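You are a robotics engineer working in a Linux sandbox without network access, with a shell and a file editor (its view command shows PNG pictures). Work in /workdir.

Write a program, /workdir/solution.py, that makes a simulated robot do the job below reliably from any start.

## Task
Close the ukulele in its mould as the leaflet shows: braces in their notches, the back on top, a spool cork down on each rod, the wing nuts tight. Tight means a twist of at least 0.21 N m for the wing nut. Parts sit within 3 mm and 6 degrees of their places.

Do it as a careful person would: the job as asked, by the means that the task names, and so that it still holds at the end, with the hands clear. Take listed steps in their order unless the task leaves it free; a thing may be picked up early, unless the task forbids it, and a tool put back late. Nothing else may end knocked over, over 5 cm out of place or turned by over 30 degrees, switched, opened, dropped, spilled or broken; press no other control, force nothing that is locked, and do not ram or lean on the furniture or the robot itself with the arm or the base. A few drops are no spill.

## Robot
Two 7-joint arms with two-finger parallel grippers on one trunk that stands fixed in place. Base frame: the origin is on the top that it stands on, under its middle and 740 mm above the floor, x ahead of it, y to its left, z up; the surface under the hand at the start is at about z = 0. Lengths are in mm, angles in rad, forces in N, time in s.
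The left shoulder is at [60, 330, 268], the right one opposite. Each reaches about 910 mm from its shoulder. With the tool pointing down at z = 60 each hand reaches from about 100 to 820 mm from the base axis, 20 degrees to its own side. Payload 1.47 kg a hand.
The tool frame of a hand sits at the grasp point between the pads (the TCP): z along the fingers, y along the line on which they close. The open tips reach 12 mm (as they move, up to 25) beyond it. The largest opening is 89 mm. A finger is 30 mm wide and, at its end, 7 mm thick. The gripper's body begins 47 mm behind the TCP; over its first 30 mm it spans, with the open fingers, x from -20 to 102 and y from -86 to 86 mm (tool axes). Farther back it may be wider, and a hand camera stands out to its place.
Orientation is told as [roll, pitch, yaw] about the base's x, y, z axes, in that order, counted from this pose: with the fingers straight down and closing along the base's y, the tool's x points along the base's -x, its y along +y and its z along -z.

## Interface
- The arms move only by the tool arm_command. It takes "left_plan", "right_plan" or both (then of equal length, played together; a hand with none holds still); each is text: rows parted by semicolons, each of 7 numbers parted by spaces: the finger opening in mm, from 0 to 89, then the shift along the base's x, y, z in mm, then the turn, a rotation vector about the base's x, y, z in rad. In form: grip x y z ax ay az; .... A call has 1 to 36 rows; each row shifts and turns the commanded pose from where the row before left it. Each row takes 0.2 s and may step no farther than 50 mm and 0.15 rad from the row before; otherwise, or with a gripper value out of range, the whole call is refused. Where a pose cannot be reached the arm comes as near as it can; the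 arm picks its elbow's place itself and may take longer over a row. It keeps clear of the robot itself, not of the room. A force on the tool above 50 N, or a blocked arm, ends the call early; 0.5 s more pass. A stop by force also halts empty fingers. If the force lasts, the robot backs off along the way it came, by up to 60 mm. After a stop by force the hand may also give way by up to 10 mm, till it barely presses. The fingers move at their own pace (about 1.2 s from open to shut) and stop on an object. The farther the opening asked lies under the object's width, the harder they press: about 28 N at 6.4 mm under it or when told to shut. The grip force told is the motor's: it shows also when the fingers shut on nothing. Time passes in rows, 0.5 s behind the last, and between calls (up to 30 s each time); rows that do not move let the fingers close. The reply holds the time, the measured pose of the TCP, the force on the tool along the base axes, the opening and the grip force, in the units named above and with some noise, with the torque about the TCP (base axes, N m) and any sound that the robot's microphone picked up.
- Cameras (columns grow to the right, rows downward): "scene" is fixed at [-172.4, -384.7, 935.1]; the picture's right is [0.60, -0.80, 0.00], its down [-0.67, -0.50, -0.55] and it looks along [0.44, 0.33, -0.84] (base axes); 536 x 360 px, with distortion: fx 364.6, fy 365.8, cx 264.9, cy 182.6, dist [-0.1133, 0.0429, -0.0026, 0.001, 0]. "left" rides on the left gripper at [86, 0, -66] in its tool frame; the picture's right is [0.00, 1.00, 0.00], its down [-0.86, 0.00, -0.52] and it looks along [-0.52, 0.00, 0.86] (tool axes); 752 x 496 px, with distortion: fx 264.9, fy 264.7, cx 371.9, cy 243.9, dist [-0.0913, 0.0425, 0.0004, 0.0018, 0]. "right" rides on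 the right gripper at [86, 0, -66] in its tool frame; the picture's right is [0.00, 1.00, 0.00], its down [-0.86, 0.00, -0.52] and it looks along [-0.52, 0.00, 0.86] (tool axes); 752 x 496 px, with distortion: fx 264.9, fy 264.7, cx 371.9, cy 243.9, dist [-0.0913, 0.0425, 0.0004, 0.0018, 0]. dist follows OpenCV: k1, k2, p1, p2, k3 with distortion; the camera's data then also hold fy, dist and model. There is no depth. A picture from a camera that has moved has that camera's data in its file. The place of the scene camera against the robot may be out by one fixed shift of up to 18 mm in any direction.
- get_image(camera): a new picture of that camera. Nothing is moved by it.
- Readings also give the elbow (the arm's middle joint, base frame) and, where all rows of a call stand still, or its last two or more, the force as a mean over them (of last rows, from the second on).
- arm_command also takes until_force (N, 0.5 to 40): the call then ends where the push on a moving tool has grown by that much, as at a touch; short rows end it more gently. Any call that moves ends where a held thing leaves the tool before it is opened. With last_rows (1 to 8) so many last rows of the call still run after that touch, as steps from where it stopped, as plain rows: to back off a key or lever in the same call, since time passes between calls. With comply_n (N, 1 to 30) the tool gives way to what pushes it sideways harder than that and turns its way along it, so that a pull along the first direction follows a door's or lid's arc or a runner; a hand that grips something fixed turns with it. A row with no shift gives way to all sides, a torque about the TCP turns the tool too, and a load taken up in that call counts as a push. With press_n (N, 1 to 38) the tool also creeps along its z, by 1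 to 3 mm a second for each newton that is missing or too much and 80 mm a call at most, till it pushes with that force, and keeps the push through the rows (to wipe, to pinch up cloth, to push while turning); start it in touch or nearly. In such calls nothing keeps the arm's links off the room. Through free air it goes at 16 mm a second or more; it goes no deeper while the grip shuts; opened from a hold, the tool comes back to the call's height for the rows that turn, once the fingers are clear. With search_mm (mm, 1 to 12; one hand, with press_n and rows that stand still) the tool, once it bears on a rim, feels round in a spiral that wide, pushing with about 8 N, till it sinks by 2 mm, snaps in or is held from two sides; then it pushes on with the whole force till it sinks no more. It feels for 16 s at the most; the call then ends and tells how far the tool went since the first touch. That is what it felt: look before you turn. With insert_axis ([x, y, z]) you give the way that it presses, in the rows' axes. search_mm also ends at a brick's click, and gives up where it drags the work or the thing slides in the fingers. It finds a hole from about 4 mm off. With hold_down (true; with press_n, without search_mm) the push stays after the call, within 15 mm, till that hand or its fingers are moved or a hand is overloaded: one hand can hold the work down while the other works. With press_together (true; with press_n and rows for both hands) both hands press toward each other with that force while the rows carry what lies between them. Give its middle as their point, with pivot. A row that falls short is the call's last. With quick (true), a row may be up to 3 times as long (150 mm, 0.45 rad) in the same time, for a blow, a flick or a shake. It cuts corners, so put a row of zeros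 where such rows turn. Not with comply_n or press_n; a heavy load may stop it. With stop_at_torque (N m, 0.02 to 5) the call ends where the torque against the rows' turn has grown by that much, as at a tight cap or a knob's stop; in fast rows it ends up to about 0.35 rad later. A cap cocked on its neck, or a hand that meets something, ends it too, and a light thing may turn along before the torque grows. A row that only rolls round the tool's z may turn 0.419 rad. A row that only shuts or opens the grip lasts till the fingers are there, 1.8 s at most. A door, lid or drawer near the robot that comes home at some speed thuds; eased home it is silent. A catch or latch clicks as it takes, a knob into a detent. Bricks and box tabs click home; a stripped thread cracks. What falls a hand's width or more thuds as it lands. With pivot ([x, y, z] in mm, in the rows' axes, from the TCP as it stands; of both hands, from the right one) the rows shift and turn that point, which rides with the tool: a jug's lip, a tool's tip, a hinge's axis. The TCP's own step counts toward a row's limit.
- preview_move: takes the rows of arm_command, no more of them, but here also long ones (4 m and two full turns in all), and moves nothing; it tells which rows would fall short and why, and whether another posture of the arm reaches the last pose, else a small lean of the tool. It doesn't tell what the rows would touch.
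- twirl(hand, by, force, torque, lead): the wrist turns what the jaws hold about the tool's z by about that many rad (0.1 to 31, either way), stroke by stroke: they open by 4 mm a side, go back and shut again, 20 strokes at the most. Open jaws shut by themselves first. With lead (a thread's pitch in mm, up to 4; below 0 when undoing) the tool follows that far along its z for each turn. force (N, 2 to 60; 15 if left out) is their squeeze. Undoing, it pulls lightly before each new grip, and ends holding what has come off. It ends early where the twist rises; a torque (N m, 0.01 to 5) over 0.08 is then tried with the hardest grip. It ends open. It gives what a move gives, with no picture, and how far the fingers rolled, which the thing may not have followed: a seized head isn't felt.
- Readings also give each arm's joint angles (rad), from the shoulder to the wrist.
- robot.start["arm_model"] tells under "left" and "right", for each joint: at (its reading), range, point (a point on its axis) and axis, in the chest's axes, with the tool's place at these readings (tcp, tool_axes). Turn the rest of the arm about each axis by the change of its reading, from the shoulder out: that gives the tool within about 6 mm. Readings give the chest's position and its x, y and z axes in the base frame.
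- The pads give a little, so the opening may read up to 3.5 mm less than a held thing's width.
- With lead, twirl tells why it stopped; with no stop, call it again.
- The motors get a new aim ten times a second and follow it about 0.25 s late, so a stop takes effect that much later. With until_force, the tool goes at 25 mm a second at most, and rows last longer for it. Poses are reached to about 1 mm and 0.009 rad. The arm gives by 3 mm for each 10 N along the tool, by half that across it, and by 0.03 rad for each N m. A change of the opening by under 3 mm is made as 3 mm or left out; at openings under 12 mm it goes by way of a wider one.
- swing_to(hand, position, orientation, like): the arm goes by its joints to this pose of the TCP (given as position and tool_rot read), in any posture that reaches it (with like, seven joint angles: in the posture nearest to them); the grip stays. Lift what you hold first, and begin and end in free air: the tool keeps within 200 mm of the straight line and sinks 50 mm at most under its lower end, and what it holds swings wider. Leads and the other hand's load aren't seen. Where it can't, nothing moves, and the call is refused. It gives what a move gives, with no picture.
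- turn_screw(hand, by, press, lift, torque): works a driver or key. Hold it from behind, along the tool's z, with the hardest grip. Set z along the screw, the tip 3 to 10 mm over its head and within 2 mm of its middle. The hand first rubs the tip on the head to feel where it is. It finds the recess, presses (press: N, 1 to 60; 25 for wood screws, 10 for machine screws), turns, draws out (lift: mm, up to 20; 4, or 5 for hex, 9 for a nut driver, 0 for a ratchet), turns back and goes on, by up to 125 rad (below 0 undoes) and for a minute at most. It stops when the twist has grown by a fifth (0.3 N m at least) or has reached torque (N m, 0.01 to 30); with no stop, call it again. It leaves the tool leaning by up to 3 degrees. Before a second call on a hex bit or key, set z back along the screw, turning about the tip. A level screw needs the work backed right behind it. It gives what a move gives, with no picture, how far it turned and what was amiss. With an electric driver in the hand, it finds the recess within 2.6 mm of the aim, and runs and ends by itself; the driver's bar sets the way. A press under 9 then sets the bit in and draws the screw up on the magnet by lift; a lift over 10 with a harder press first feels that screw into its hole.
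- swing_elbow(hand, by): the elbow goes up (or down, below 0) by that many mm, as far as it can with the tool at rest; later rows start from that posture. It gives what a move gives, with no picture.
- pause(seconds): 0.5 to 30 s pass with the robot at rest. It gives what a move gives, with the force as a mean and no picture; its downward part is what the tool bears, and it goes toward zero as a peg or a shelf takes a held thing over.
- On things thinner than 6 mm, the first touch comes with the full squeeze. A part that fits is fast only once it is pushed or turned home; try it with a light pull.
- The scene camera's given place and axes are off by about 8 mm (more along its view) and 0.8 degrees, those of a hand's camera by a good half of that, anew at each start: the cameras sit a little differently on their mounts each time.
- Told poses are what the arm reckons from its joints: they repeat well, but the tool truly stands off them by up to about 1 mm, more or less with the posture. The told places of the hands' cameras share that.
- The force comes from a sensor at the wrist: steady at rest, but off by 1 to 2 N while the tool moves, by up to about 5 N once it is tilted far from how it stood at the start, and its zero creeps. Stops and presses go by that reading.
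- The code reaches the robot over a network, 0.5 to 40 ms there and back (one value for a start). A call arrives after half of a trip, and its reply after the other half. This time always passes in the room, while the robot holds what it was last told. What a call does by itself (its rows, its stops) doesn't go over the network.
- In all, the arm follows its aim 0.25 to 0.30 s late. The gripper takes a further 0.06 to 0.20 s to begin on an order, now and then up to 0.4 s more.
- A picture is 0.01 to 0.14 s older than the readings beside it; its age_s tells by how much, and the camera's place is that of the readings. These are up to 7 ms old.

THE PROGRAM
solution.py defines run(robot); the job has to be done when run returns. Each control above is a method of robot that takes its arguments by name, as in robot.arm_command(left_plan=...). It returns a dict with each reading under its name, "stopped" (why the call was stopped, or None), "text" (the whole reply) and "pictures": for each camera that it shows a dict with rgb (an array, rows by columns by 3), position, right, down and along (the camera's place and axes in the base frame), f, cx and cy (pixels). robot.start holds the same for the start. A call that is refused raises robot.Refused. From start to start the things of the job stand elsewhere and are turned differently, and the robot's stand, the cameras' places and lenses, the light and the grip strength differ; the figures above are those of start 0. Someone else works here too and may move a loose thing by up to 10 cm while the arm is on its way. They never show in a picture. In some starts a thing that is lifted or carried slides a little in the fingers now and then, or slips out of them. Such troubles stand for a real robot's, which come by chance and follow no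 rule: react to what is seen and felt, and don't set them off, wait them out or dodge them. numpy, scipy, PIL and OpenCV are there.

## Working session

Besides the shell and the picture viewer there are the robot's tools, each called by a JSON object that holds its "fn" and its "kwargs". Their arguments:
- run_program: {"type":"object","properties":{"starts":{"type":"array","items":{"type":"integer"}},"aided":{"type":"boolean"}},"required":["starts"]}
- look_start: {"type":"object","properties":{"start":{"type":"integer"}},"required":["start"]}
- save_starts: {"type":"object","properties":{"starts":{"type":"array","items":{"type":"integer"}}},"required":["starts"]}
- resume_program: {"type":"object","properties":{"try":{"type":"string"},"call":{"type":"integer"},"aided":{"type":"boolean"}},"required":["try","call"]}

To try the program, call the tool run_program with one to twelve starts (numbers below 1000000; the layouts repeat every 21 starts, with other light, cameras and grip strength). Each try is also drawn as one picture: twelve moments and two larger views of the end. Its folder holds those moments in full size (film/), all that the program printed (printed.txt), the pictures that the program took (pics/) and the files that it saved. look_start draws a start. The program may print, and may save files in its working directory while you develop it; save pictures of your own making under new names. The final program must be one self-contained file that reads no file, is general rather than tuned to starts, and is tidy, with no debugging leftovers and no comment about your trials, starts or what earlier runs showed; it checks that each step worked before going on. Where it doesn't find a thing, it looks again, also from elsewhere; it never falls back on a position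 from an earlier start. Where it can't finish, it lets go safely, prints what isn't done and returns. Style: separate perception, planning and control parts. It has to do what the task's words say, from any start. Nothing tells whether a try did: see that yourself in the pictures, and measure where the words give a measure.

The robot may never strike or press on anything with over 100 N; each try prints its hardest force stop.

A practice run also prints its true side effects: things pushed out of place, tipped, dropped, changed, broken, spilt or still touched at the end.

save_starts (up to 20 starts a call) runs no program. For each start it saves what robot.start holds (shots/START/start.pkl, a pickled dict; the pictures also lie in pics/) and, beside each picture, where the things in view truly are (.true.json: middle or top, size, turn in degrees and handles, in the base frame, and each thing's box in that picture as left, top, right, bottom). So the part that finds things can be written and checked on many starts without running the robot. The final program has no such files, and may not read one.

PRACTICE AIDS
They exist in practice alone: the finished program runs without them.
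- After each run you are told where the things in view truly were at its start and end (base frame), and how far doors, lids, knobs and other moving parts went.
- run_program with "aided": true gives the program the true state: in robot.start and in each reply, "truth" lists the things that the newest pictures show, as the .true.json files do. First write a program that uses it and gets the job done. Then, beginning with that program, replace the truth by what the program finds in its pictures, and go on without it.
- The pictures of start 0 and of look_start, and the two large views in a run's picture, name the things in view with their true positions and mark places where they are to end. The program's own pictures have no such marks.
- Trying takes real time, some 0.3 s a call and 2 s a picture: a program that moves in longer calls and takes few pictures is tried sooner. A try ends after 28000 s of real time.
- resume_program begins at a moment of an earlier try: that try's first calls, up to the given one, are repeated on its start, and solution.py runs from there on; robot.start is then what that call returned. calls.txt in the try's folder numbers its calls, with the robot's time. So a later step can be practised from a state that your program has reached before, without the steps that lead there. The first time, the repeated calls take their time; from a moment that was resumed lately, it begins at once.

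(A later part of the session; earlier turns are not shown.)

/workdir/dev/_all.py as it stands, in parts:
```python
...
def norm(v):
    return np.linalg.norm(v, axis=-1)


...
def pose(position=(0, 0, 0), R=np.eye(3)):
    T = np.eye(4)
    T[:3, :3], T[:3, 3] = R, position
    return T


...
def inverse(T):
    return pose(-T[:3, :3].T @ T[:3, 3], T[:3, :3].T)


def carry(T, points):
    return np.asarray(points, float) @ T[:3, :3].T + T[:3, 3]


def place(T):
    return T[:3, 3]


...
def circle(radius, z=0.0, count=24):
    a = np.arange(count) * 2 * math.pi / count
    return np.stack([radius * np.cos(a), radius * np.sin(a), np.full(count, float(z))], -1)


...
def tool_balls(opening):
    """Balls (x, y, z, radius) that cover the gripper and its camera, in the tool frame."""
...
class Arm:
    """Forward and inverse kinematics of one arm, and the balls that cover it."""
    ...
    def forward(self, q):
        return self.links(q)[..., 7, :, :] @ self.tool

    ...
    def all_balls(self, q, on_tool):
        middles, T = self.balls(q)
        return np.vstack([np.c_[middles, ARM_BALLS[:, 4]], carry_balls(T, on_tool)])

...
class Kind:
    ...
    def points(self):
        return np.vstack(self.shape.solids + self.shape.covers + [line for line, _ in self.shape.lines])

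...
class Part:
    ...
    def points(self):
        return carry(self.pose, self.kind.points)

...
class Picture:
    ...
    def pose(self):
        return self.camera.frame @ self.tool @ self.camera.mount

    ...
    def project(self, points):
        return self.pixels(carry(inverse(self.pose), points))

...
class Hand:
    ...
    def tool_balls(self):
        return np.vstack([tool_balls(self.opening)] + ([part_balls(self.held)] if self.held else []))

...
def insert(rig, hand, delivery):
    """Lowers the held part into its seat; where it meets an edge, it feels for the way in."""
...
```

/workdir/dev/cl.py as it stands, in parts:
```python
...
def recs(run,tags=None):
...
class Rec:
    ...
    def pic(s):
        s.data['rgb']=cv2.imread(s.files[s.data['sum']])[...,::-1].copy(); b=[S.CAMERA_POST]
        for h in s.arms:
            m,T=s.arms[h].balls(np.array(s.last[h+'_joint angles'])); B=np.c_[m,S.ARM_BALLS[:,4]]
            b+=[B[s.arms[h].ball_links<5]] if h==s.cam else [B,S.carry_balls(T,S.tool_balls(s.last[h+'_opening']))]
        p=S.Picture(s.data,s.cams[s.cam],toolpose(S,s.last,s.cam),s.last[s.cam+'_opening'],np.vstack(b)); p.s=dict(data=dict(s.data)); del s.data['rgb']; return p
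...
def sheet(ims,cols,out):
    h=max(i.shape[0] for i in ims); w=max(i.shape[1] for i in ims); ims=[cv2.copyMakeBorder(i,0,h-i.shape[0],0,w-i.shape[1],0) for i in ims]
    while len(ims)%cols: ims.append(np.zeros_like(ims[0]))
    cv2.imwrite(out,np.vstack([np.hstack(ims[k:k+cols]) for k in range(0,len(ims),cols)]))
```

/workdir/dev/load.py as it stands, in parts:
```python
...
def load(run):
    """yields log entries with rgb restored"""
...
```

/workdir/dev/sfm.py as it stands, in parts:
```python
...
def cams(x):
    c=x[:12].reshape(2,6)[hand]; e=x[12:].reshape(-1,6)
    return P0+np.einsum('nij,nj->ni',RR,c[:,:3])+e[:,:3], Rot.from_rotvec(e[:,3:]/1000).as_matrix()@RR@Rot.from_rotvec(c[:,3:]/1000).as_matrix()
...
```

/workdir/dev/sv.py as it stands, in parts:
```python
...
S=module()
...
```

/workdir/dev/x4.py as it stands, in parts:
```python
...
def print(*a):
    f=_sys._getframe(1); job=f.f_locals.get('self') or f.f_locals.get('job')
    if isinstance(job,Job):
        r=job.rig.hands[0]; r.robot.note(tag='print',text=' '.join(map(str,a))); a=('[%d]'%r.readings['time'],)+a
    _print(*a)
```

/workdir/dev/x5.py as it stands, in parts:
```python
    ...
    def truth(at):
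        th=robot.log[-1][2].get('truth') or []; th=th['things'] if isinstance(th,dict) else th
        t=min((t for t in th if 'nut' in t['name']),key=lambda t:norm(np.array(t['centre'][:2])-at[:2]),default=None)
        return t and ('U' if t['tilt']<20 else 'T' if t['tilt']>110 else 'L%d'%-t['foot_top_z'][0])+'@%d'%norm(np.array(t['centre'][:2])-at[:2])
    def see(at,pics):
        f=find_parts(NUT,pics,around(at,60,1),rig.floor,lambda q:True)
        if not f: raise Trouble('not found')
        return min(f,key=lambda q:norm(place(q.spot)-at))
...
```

```bash
cd /workdir && export OMP_NUM_THREADS=1 OPENBLAS_NUM_THREADS=1
cat > dev/sl.py <<'E'
"""sl.py PATTERN: true place of held parts in the tool frame at each look"""
import sys; sys.path.insert(0,'dev')
from cl import *
for d in sorted(glob.glob(f'runs/{sys.argv[1]}*')):
    out=[]; prev=None
    for r in recs(d[5:]):
        if not r.held or not r.truth: continue
        things=r.truth['things'] if isinstance(r.truth,dict) else r.truth
        k=r.held.kind; c=(k.points.min(0)+k.points.max(0))/2; p=S.carry(r.pose@r.held.pose,c)
        cs=[t for t in things if k.name in t['name']]
        if not cs: continue
        t=min(cs,key=lambda t:S.norm(np.array(t['centre'])-p)); e=r.pose[:3,:3].T@(t['centre']-p)
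        s='%s%d,%d/%d'%('' if r.move is prev else '| '+k.name[:2]+' ',round(e[0]),round(e[2]),t['tilt']); prev=r.move; out.append(s)
    print(d[-2:],' '.join(out)[:520])
E
python3 dev/sl.py 017
```

```text
43 | sh -1,0/0 1,-1/1 | mi 0,-1/0 1,-1/0
44 | lo 1,0/0 1,0/0 | sh 0,-1/2 0,-1/2 | mi 0,0/1 -1,0/1 | ba 0,1/0 0,1/0 | sp 0,0/0 -1,0/0 | sp 0,-1/0 1,0/0 | sp 0,0/0 0,0/0 | sp 0,0/0 0,1/1 | sp 1,0/0 1,0/0 | wi 0,-1/90 | wi 0,-1/0 1,-1/0 | wi 0,0/90 | wi 2,-1/3 2,0/3 | wi 0,0/90 | wi 0,0/0 1,0/0 | wi 0,-1/90 | wi -1,0/120 | wi -1,0/120 | wi -2,1/119 | wi -2,1/120 | wi -2,1/116 | wi -1,1/120 | wi -1,0/117 | wi -1,1/118
45 | lo -1,0/3 1,0/2 | mi 0,0/0 1,0/0 | sh 0,-1/4 2,-1/1 | ba 0,1/0 1,1/1 | sp 0,1/0 0,0/0 | sp 0,0/1 1,0/1 | sp -1,0/0 0,-1/1 | sp -1,0/0 0,0/1 | sp 0,0/0 -1,1/1 | wi -1,0/90 | wi 0,0/0 1,-1/0 | wi 0,-1/90 | wi 0,0/0 0,0/0 | wi 0,-1/90 | wi -1,0/0 0,1/0 | wi 0,-1/90 | wi -3,1/119 | wi -2,1/120 | wi 0,0/120 | wi 0,1/120 | wi -3,1/119 | wi -1,0/120 | wi -1,1/120
46 | sh -1,0/0 1,1/1 | mi 0,-1/4 1,-2/1
47 | lo 0,-1/5 0,0/1 | sh 2,-1/0 1,-1/0 | mi -1,-1/4 1,-1/1 | ba -1,2/0 0,3/0 | sp 1,1/0 0,1/1 | sp 1,1/0 0,1/1 | sp -1,1/0 1,1/1 | sp 1,1/0 1,0/1 | sp 1,0/0 0,0/0 | wi 0,0/90 | wi 0,-1/1 0,-1/1 | wi 0,0/90 | wi 1,-1/1 0,-1/1 | wi 1,-1/90 | wi 0,-1/0 1,-1/1 | wi -1,0/90 | wi 2,1/90
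48 | mi 0,-1/6 1,-1/1 | lo 1,-1/5 | lo 0,-1/0 1,-1/0
49 | lo 1,-1/3 1,-1/0 | mi 0,0/1 1,-1/1 | sh -1,-3/18 | sh 0,-1/4 0,-1/0 | ba 0,2/0 1,2/0 | sp 0,0/0 -1,0/0 | sp -1,-1/0 -1,0/0 | sp 0,1/0 -1,0/0 | sp 0,-1/0 0,0/1 | sp 0,0/0 0,0/0 | wi 0,0/91 | wi 1,1/1 1,0/1 | wi 0,0/90 | wi 1,-1/0 1,0/0 | wi 1,-1/90 | wi 0,-1/0 1,0/0 | wi 0,0/90 | wi 0,0/0 1,0/0 | wi -2,-7/86 | wi 1,0/1 0,0/1
50 | sh 0,-1/1 0,0/1 | mi 0,0/5 1,-1/1 | lo 0,-1/0 1,-1/1 | ba 1,1/0 0,1/0 | sp -1,1/0 -1,0/0 | sp 0,0/0 1,-1/0 | sp -1,1/3 -1,0/3 | sp 0,0/1 1,0/1 | sp 0,0/0 1,0/0 | wi 0,-1/90 | wi 1,0/0 1,0/0 | wi 0,0/90 | wi 1,0/0 | wi -1,0/120 | wi -1,0/120 | wi -1,1/119 | wi -2,0/120 | wi -2,1/120 | wi -2,1/119 | wi -1,1/118 | wi -1,1/120 | wi -2,1/120 | wi -1,1/118 | wi -2,1/117
51 | mi 1,0/2 1,-2/1 | sh -1,-1/3 1,-1/1 | lo 4,5/22 3,5/22 | lo 0,0/1 1,-1/1 | ba 0,1/0 1,2/1 | sp 0,0/0 0,-1/1 | sp -1,0/0 0,1/1 | sp 1,0/0 -1,1/0 | sp 0,-1/0 0,0/1 | sp 0,0/0 0,0/1 | wi 0,0/90 | wi 1,1/0 0,0/0 | wi 0,0/90 | wi 0,-1/0 0,0/0 | wi 1,0/90 | wi 0,0/0 0,0/1 | wi 0,0/90 | wi 1,0/1 1,-1/1 | wi -1,3/88 | wi -1,0/0 -1,-1/0
52 | mi 1,-1/4 0,-1/1 | lo 0,1/0 0,0/1 | sh 0,-1/4 0,-1/1 | ba 1,1/0 0,2/0 | sp 0,0/0 0,0/0 | sp 0,-1/0 -1,-1/0 | sp 0,0/0 -1,0/0 | sp 1,0/0 0,0/0 | sp 0,-1/0 -1,-1/1 | wi 1,0/90 | wi 0,0/0 0,-1/0 | wi 0,0/90 | wi 1,-1/1 1,0/1 | wi 0,0/90 | wi 0,0/0 1,0/0 | wi 0,-1/90 | wi -2,0/120 | wi -3,0/120 | wi -2,1/120 | wi -2,1/120
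```

```bash
cd /workdir && export OMP_NUM_THREADS=1 OPENBLAS_NUM_THREADS=1; for a in "017_start44 603 610" "017_start50 641 652" "017_start50 740 747" "017_start50 847 859" "018_start54 155 170" "017_start52 294 306" "017_start45 385 400" "017_start50 372 392"; do echo "== $a"; python3 dev/lg.py $a | grep -v look | cut -c1-175; done
```

```text
== 017_start44 603 610
604.1 r arm 1 g0 d[0. 0. 0.] a0.00  -> [ 576.7 -318.5   26.4] y-2.19 o33.1 F[0.3 0.3 1.7] Tz0.00 
605.6 r arm 4 g0 d[ 0.  0. 90.] a0.00  -> [ 576.2 -318.1  116.4] y-2.19 o33.1 F[0.3 0.5 0.4] Tz0.00 
607.8 r swi  -> [ 511.3 -252.   139.8] y-0.86 o33.1 F[0.4 0.8 1.3] Tz-0.01 
609.3 r swi  -> [ 440.6 -208.9  115.7] y-0.19 o0.0 F[0.3 0.6 0.7] Tz0.00  the held thing left the tool; the commanded pose is now the
609   !! Trying again: the wing nut has slipped out
== 017_start50 641 652
641.9 l swi  -> [358.3 310.5 125. ] y2.09 o22.0 F[0.2 0.2 0.8] Tz0.00 
643.1 l arm 2 g22 d[ -0.6   1.5 -48.3] a0.01  -> [357.3 311.8  76.8] y2.11 o22.4 F[0.4 0.1 0.4] Tz0.01 
645.6 l arm 9 g22 d[  0.    0.1 -42. ] a-0.00 until=4 -> [357.6 311.4  34.9] y2.10 o22.0 F[0.2 0.2 0.7] Tz0.00 
647.0 l arm 1 g0 d[0. 0. 0.] a0.00  -> [357.6 311.5  34.9] y2.10 o2.8 F[0.3 0.2 0.7] Tz0.00 
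648.5 l arm 4 g0 d[ 0.  0. 90.] a0.00  -> [357.8 311.6 125.2] y2.10 o2.8 F[0.5 0.3 0.9] Tz0.00 
650.9 l swi  -> [369.5 187.8 162.7] y2.90 o0.0 F[-0.8 -1.8  1. ] Tz-0.01  the held thing left the tool; the commanded pose is now the
651   !! Trying again: the wing nut has slipped out
== 017_start50 740 747
741.5 l arm 9 g47 d[  0.1   0.1 -42.2] a-0.00 until=4 -> [501.8 343.1  24.7] y-2.63 o46.8 F[0.2 0.3 0.9] Tz-0.01 
742.9 l arm 1 g0 d[0. 0. 0.] a0.00  -> [501.3 343.6  25. ] y-2.63 o32.8 F[-0.1  0.3  1.2] Tz-0.01 
744.4 l arm 4 g0 d[ 0.  0. 90.] a0.00  -> [501.1 343.1 115.6] y-2.63 o32.8 F[0.4 0.4 1.1] Tz0.00 
746.3 l swi  -> [486.1 327.1  99.1] y-1.91 o0.0 F[ 0.4 -0.3  0.5] Tz0.03  the held thing left the tool; the commanded pose is now the
746   !! Trying again: the wing nut has slipped out
== 017_start50 847 859
848.2 l arm 9 g47 d[ -0.   -0.  -42.1] a-0.00 until=4 -> [324.3 256.5  24.8] y0.52 o46.8 F[0.6 0.2 0.7] Tz0.00 
849.6 l arm 1 g0 d[0. 0. 0.] a0.00  -> [324.3 256.6  25.7] y0.52 o32.8 F[0.5 0.1 0.9] Tz-0.01 
851.0 l arm 4 g0 d[ 0.  0. 90.] a0.00  -> [324.1 256.8 115.9] y0.52 o32.8 F[0.4 0.1 0.4] Tz-0.01 
510 swing_to REFUSED it found no way there; nothing moved
854.6 l swi  -> [302.6 290.9 105.8] y2.76 o32.8 F[ 0.8 -0.2 -0.4] Tz0.09 
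857.6 l swi  -> [359.6 318.6 112.2] y-1.97 o0.0 F[0.6 0.  1.1] Tz0.04  the held thing left the tool; the commanded pose is now the
858   !! Trying again: the wing nut has slipped out
== 018_start54 155 170
156.1 l arm 2 g47 d[  0.2   0.6 -47.9] a-0.02  -> [465.7 127.5  68.2] y0.56 o46.3 F[ 0.3 -0.4  0.5] Tz0.00 
158.7 l arm 9 g47 d[  0.1  -0.1 -41.8] a-0.01 until=4 -> [465.7 127.7  25.8] y0.55 o46.3 F[ 0.  -0.1  0.1] Tz0.00 
160.1 l arm 1 g0 d[0. 0. 0.] a0.00  -> [465.8 127.7  26. ] y0.55 o32.8 F[-0.1  0.   0.4] Tz0.00 
161.6 l arm 4 g0 d[ 0.  0. 90.] a0.00  -> [465.6 127.4 116.6] y0.55 o32.8 F[0.1 0.2 0. ] Tz0.00 
163.7 l swi  -> [457.7 504.2 160.3] y2.34 o32.8 F[0.6 0.2 0.2] Tz-0.01 
165.9 l swi  -> [172.7 645.   94.5] y-2.44 o0.0 F[0.2 0.  0. ] Tz0.00  the held thing left the tool; the commanded pose is now the
== 017_start52 294 306
294.7 r arm 4 g55 d[ 0.3  0.1 90.4] a0.00  -> [357.8   8.7 192.2] y-2.62 o54.7 F[ 0.1 -0.2  0.2] Tz0.00 
295 snap8 spool0 [  53 -159] l c1.9 seat
299.3 r swi  -> [205.9 -41.8 865.3] y-1.62 o54.7 F[0.5 3.7 7.9] Tz-0.41 
301.0 r swi  -> [  90.7 -306.4  887.6] y-2.15 o54.7 F[-3.4 -0.1  1.2] Tz-0.51 
302.6 r swi  -> [-120.8  -96.4  553.4] y-1.00 o54.7 F[ 1.5 -5.9 -0.9] Tz-0.20  the force on the tool passed its limit at 50 N (the reading
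303   !! Trying again: the right arm was stopped: stopped (right hand): the force on the tool passed its limit at 50 N (the readings are from after the stop) (hand on the robo
303 snap9 spool0 [  53 -159] l c1.9 seat
305.4 l swi  -> [  53.3 -159.5  117.7] y-0.38 o54.4 F[ 0.   0.2 -0.2] Tz-0.01 
== 017_start45 385 400
391.4 r arm 3 g0 d[0. 0. 0.] a0.00 press=9 searc=5 inser=[0, 0, -1] -> [449.6 -13.6  99.8] y-2.62 o35.9 F[-0.7  0.1 10. ] Tz0.00 
392.9 r arm 1 g55 d[0. 0. 0.] a0.00  -> [449.6 -13.8  99.8] y-2.62 o54.3 F[-0.2  0.2  0.2] Tz0.01 
395.2 r arm 4 g55 d[-1.  -2.  91.5] a0.00  -> [445.8 -15.2 185.4] y-2.62 o54.3 F[-0.2  0.1  0.1] Tz0.00 
395   !! Trying again: the right hand fell short: None
395 snap11 wing nut1 [ 355 -231] r c6.4 stand
397.1 r arm 1 g47 d[0. 0. 0.] a0.00  -> [445.9 -15.3 185.2] y-2.62 o46.3 F[-0.2  0.   0.1] Tz0.00 
== 017_start50 372 392
372.6 l arm 3 g55 d[ 0.7  0.6 89.9] a-0.01  -> [430.7 116.7 194.8] y2.09 o54.4 F[ 0.2  0.  -0.7] Tz0.05 
373 snap9 spool0 [ 177 -309] l c4.4 seat
374.9 r swi  -> [ 388.6 -139.   398.1] y-2.62 o54.8 F[ 0.  -0.1  0. ] Tz-0.01 
377.0 l swi  -> [235.4 168.9 202.2] y1.10 o54.4 F[ 0.7  0.1 -1.2] Tz0.17 
378.2 l swi  -> [144.4  15.  157.1] y0.95 o54.4 F[ 0.4  0.  -0.1] Tz0.09 
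219 swing_to REFUSED it found no way there; nothing moved
379.9 l swi  -> [ 217.7 -175.6  149.6] y0.29 o54.4 F[0.2 0.1 0.2] Tz0.02 
221 swing_to REFUSED it found no way there; nothing moved
381.0 l swi  -> [ 201.2 -199.3   76.1] y0.03 o54.4 F[-0.4 -0.2  0. ] Tz-0.02 
223 swing_to REFUSED it found no way there; nothing moved
224 swing_to REFUSED it found no way there; nothing moved
382.4 l swi  -> [ 225.9 -181.    61.3] y-0.21 o54.4 F[0.2 0.1 0. ] Tz0.03 
226 swing_to REFUSED it found no way there; nothing moved
383.5 l swi  -> [ 187.1 -256.4   79.8] y-0.57 o54.4 F[-0.3 -0.2  0.4] Tz0.01 
228 swing_to REFUSED it found no way there; nothing moved
384   !! Trying again: no way for the left arm
385.3 l arm 3 g55 d[ 0.1  0.2 29.9] a-0.00 until=15 -> [ 186.9 -256.5  109.9] y-0.57 o54.4 F[-0.2  0.3  0.2] Tz0.00 
385 snap10 spool0 [ 177 -309] l c4.8 seat
387.1 l swi  -> [ 203.8 -250.9  151. ] y-0.59 o54.4 F[-0.4  0.1  0. ] Tz0.00 
390.7 l swi  -> [ 219.1 -142.6   99.9] y2.06 o54.4 F[ 0.  -0.1  0. ] Tz0.01 
```

```bash
cd /workdir && export OMP_NUM_THREADS=1 OPENBLAS_NUM_THREADS=1; python3 - <<'E'
import sys; sys.path.insert(0,'dev')
from cl import *
L=pickle.load(open('runs/017_start52/log.pkl','rb')); st=L[0][2]; arm=S.Arm(st['arm_model']['right'],S.pose((0,0,268)),False); q=None
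for name,kw,r,_ in L:
    if name=='swing_to' and 299<r.get('time',0)<303:
        print(np.round(kw['like'],2),np.round(r['right_joint angles'],2),np.round(kw['position']),r['right_position'],r['stopped'])
        q1=np.array(kw['like'])
        for s in np.linspace(0,1,11):
            B=arm.all_balls(q+s*(q1-q),S.tool_balls(54.7)); d=S.norm(B[:,:2])-B[:,3]; i=d.argmin(); print('  ',S.place(arm.forward(q+s*(q1-q))).round(),B[i].round(),d[i].round())
    if 'right_joint angles' in r: q=np.array(r['right_joint angles'])
E
ls runs/017_start52/film | head -20
```

```text
[ 0.88 -0.53  0.28  1.27 -0.49  1.15  0.24] [ 0.87 -0.53  0.28  1.27 -0.48  1.14  0.24] [205. -43. 866.] [205.9, -41.8, 865.3] None
   [358.   9. 193.] [   5. -265.  268.   50.] 215.0
   [373.  35. 254.] [ 174. -186.  578.   45.] 210.0
   [380.  57. 319.] [ 188. -153.  584.   42.] 201.0
   [380.  72. 389.] [ 168. -163.  613.   42.] 192.0
   [373.  81. 461.] [ 146. -176.  639.   42.] 186.0
   [359.  82. 534.] [204. -62. 682.  42.] 171.0
   [339.  75. 607.] [180. -54. 751.  42.] 146.0
   [313.  59. 678.] [145. -58. 818.  44.] 113.0
   [281.  34. 746.] [101. -95. 857.  44.] 95.0
   [245.  -0. 809.] [  55. -138.  888.   44.] 105.0
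   [205. -43. 866.] [107. -93. 883.  38.] 104.0
[ 1.9  -0.93 -0.07  1.04 -0.01  1.54  0.05] [ 1.55 -0.89 -0.28  1.05  0.45  1.59 -0.18] [  90. -307.  889.] [90.7, -306.4, 887.6] None
   [206. -42. 865.] [108. -92. 882.  38.] 104.0
   [174. -60. 875.] [ 95. -47. 872.  12.] 94.0
   [145. -82. 882.] [ 65. -77. 882.  12.] 89.0
   [ 121. -107.  888.] [  41. -111.  891.   12.] 106.0
   [ 101. -134.  893.] [ 81. -97. 901.   0.] 126.0
   [  87. -163.  896.] [  62. -128.  906.    0.] 143.0
   [  77. -193.  897.] [  49. -161.  909.    0.] 169.0
   [  72. -223.  897.] [  41. -195.  910.    0.] 200.0
   [  73. -252.  896.] [  39. -229.  910.    0.] 232.0
   [  79. -281.  893.] [  43. -262.  909.    0.] 266.0
   [  90. -307.  889.] [  60. -330.   18.   62.] 273.0
[ 2.6  -0.3   0.02  1.86  0.    1.58 -0.  ] [ 2.14 -0.58 -0.03  1.68  0.15  1.76 -0.  ] [-269. -140.  398.] [-120.8, -96.4, 553.4] stopped (right hand): the force on the tool passed its limit at 50 N (the readings are from after the stop) (hand on the robot's body); the commanded pose is now the measured one
   [  91. -306.  887.] [  60. -330.   18.   62.] 273.0
   [  79. -235.  862.] [  97. -202.  868.    0.] 224.0
   [  53. -172.  828.] [  68. -137.  830.    0.] 153.0
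   [  16. -121.  787.] [ 33. -82. 783.   0.] 88.0
   [-30. -83. 740.] [-15. -43. 731.   0.] 46.0
   [-79. -60. 688.] [ -4. -46. 711.  12.] 34.0
   [-129.  -52.  632.] [-58. -28. 661.  12.] 53.0
   [-176.  -58.  573.] [   3. -129.  755.   40.] 90.0
   [-217.  -76.  514.] [ -57. -115.  723.   40.] 88.0
   [-248. -105.  455.] [-117. -114.  685.   40.] 123.0
   [-269. -140.  398.] [-128. -159.  644.   36.] 168.0
00_0s.png
01_48s.png
02_80s.png
03_146s.png
04_208s.png
05_292s.png
06_366s.png
07_502s.png
08_690s.png
09_899s.png
10_999s.png
11_1139s.png
```

View /workdir/runs/017_start52/film.png

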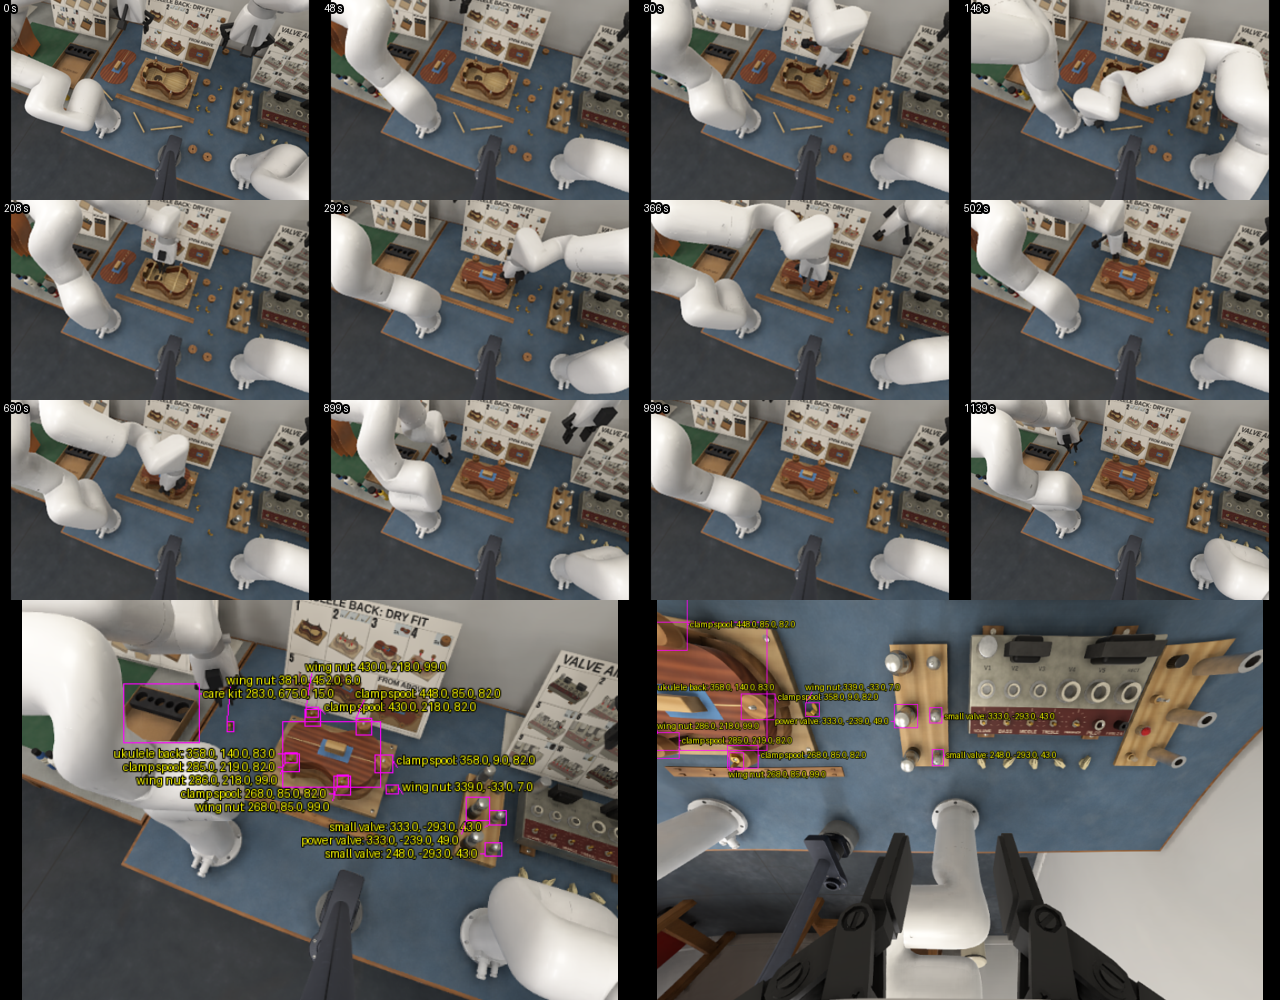

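```bash
cd /workdir && export OMP_NUM_THREADS=1 OPENBLAS_NUM_THREADS=1; python3 - <<'E'
import sys; sys.path.insert(0,'dev')
from cl import *
ims=[]
for run in ('017_start52','017_start48','017_start50'):
  R=recs(run); st=R[0].L[0][2]; cam=np.array(st['pictures']['scene']['position']); print(cam); c=[]
  for r in R:
    C=r.pose@r.cams[r.cam].mount; a=S.carry(S.inverse(C),[(0,0,100),(0,0,300),(-40,-90,450)]); n=a[:,:2]/a[:,2:]
    if (a[:,2]>0).all() and (abs(n[:,0])<1.4).all() and (n[:,1]>-.95).all() and (n[:,1]<.7).all(): c.append(r)
  print(len(c))
  for r in c[::max(1,len(c)//2)][:2]:
    p=r.pic(); im=p.s['data']['rgb'][...,::-1].copy()
    for z in range(0,600,50): cv2.circle(im,tuple(p.project([(0,0,z)])[0].astype(int).tolist()),2,(0,255,255),-1)
    for h,col in((200,(0,0,255)),(300,(0,255,0))):
        for s in np.linspace(0,1,20): cv2.circle(im,tuple(p.project([np.array((0,0,h))*(1-s)+s*cam])[0].astype(int).tolist()),2,col,-1)
    ims.append(im)
sheet(ims,2,'v/see.png')
E
```

```text
[-92.2  23.6 759.5]
0
[  43.3 -832.6  415.5]
0
[ -72.4 -529.5  876.2]
0Traceback (most recent call last):
  File "<stdin>", line 16, in <module>
  File "/workdir/dev/cl.py", line 49, in sheet
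    h=max(i.shape[0] for i in ims); w=max(i.shape[1] for i in ims); ims=[cv2.copyMakeBorder(i,0,h-i.shape[0],0,w-i.shape[1],0) for i in ims]
ValueError: max() iterable argument is empty
```

View /workdir/v/see.png

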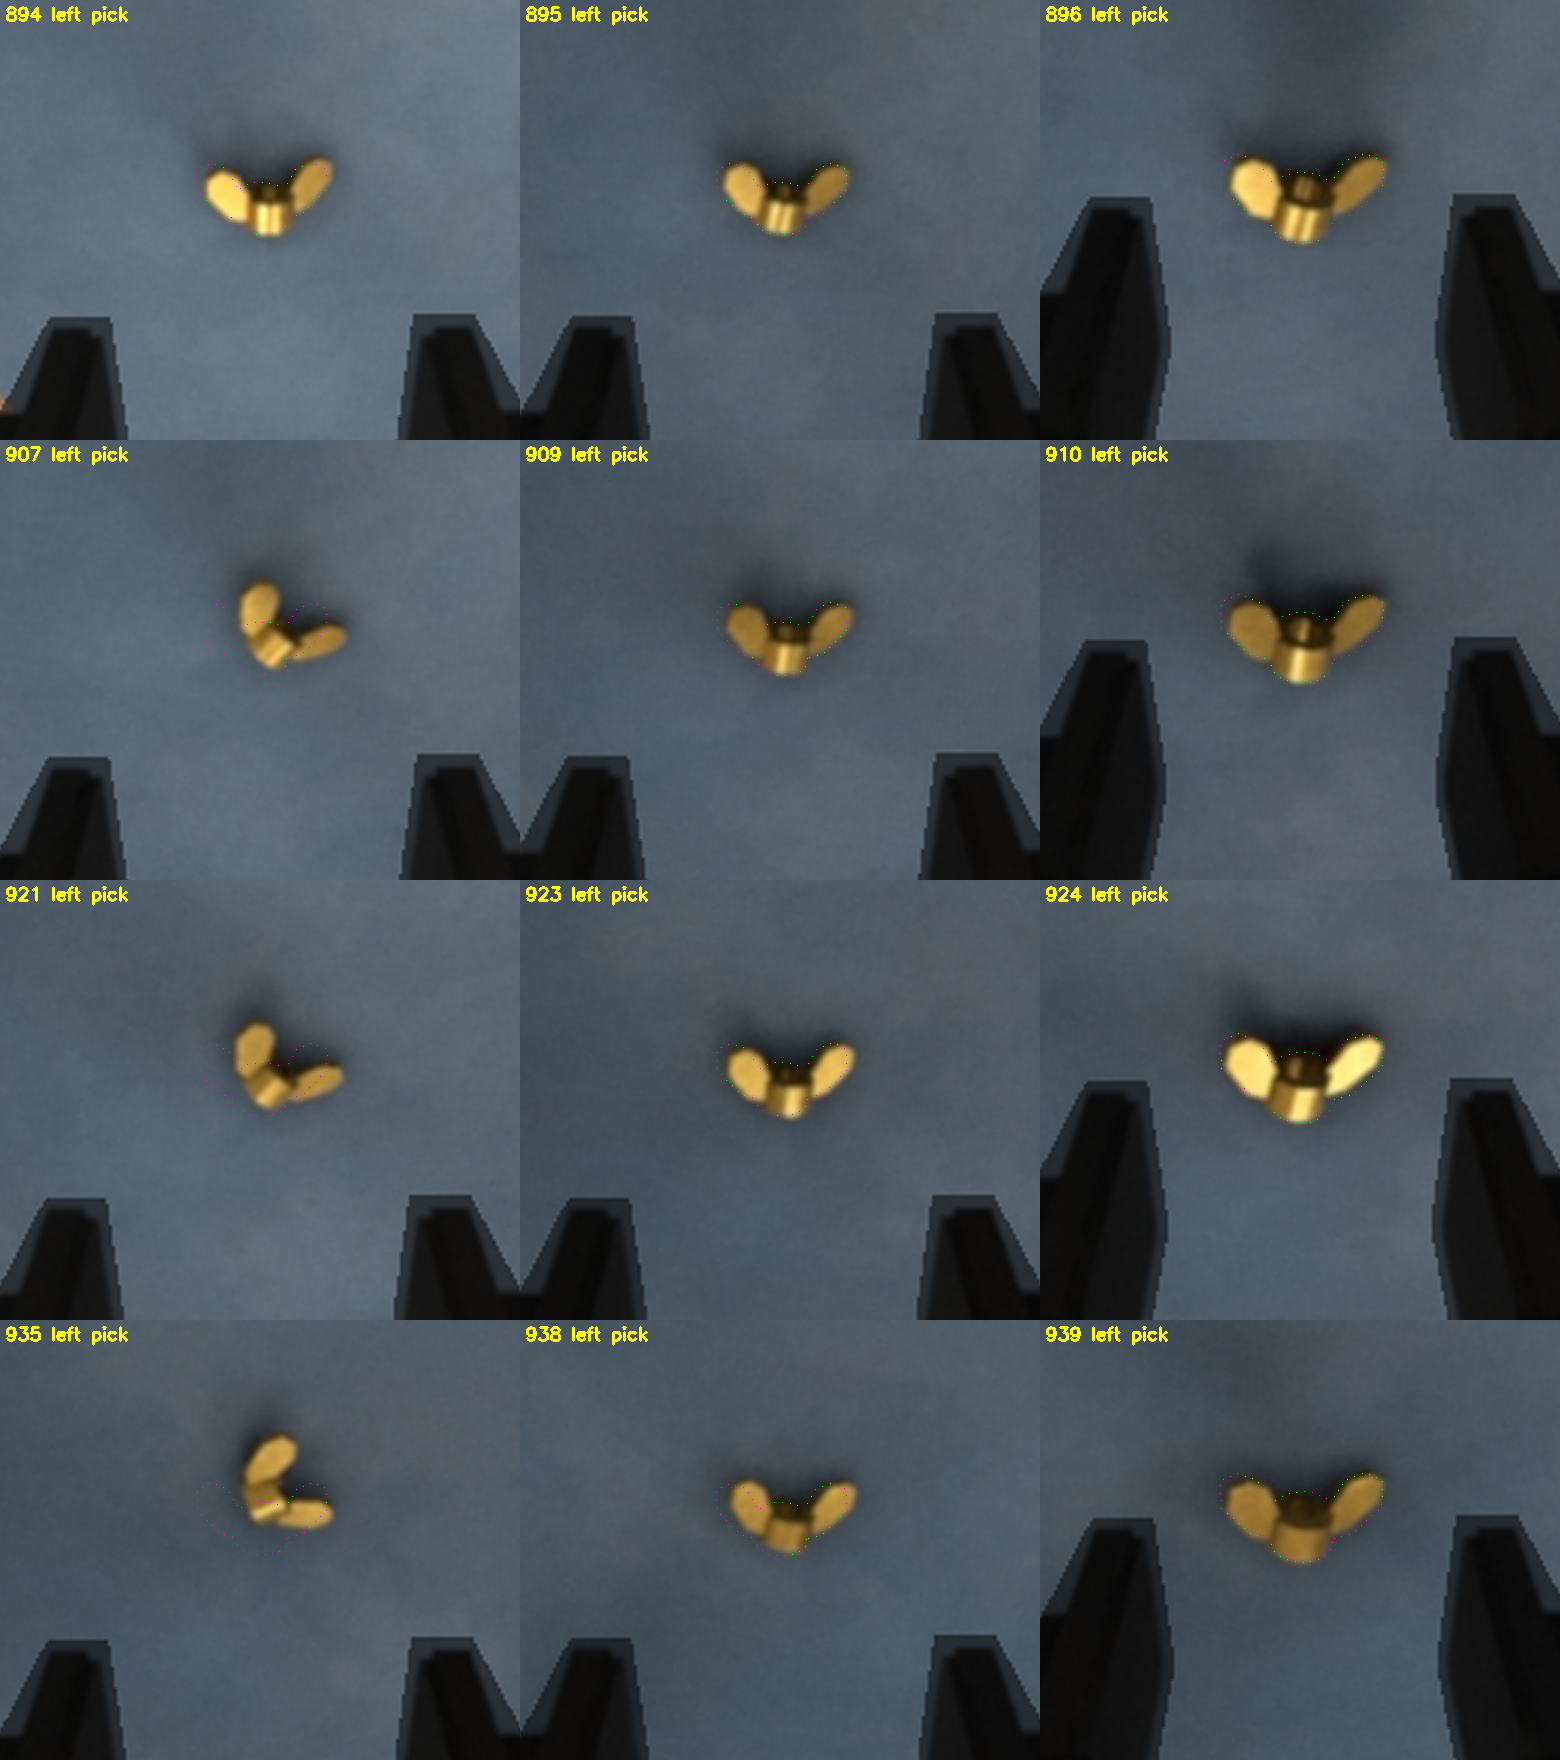

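```bash
cd /workdir && export OMP_NUM_THREADS=1 OPENBLAS_NUM_THREADS=1; python3 - <<'E'
import sys; sys.path.insert(0,'dev')
from cl import *
c=[]
for d in sorted(glob.glob('runs/01[78]_*')):
  for r in recs(d[5:]):
    C=r.pose@r.cams[r.cam].mount; a=S.carry(S.inverse(C),[(0,0,z) for z in range(50,700,50)]); n=a[:,:2]/a[:,2:]
    ok=(a[:,2]>0)&(abs(n[:,0])<1.45)&(n[:,1]>-.95)&(n[:,1]<.75)&((abs(n[:,0])>.6)|(n[:,1]<.1))
    if ok.any(): c.append((np.flatnonzero(ok).max(),C[2,3],r))
c.sort(key=lambda x:(-x[0],-x[1])); ims=[]; seen=[]
for k,z,r in c:
    if any(S.norm(S.place(r.pose)-p)<90 for p in seen): continue
    seen.append(S.place(r.pose)); print(k,r.run,r.t,S.place(r.pose))
    p=r.pic(); im=p.s['data']['rgb'][...,::-1].copy()
    for z in range(0,900,50): cv2.circle(im,tuple(p.project([(0,0,z)])[0].astype(int).tolist()),2,(0,255,255),-1)
    ims.append(im)
    if len(ims)==4: break
sheet(ims,2,'v/see.png')
E
```

```text
Traceback (most recent call last):
  File "<stdin>", line 5, in <module>
  File "/workdir/dev/cl.py", line 11, in recs
    snaps=[l[1]['snap'] for l in L if l[0]=='note' and l[1].get('tag')=='snap']; st=snaps[0]['start']
                                                                                    ~~~~~^^^
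IndexError: list index out of range
```

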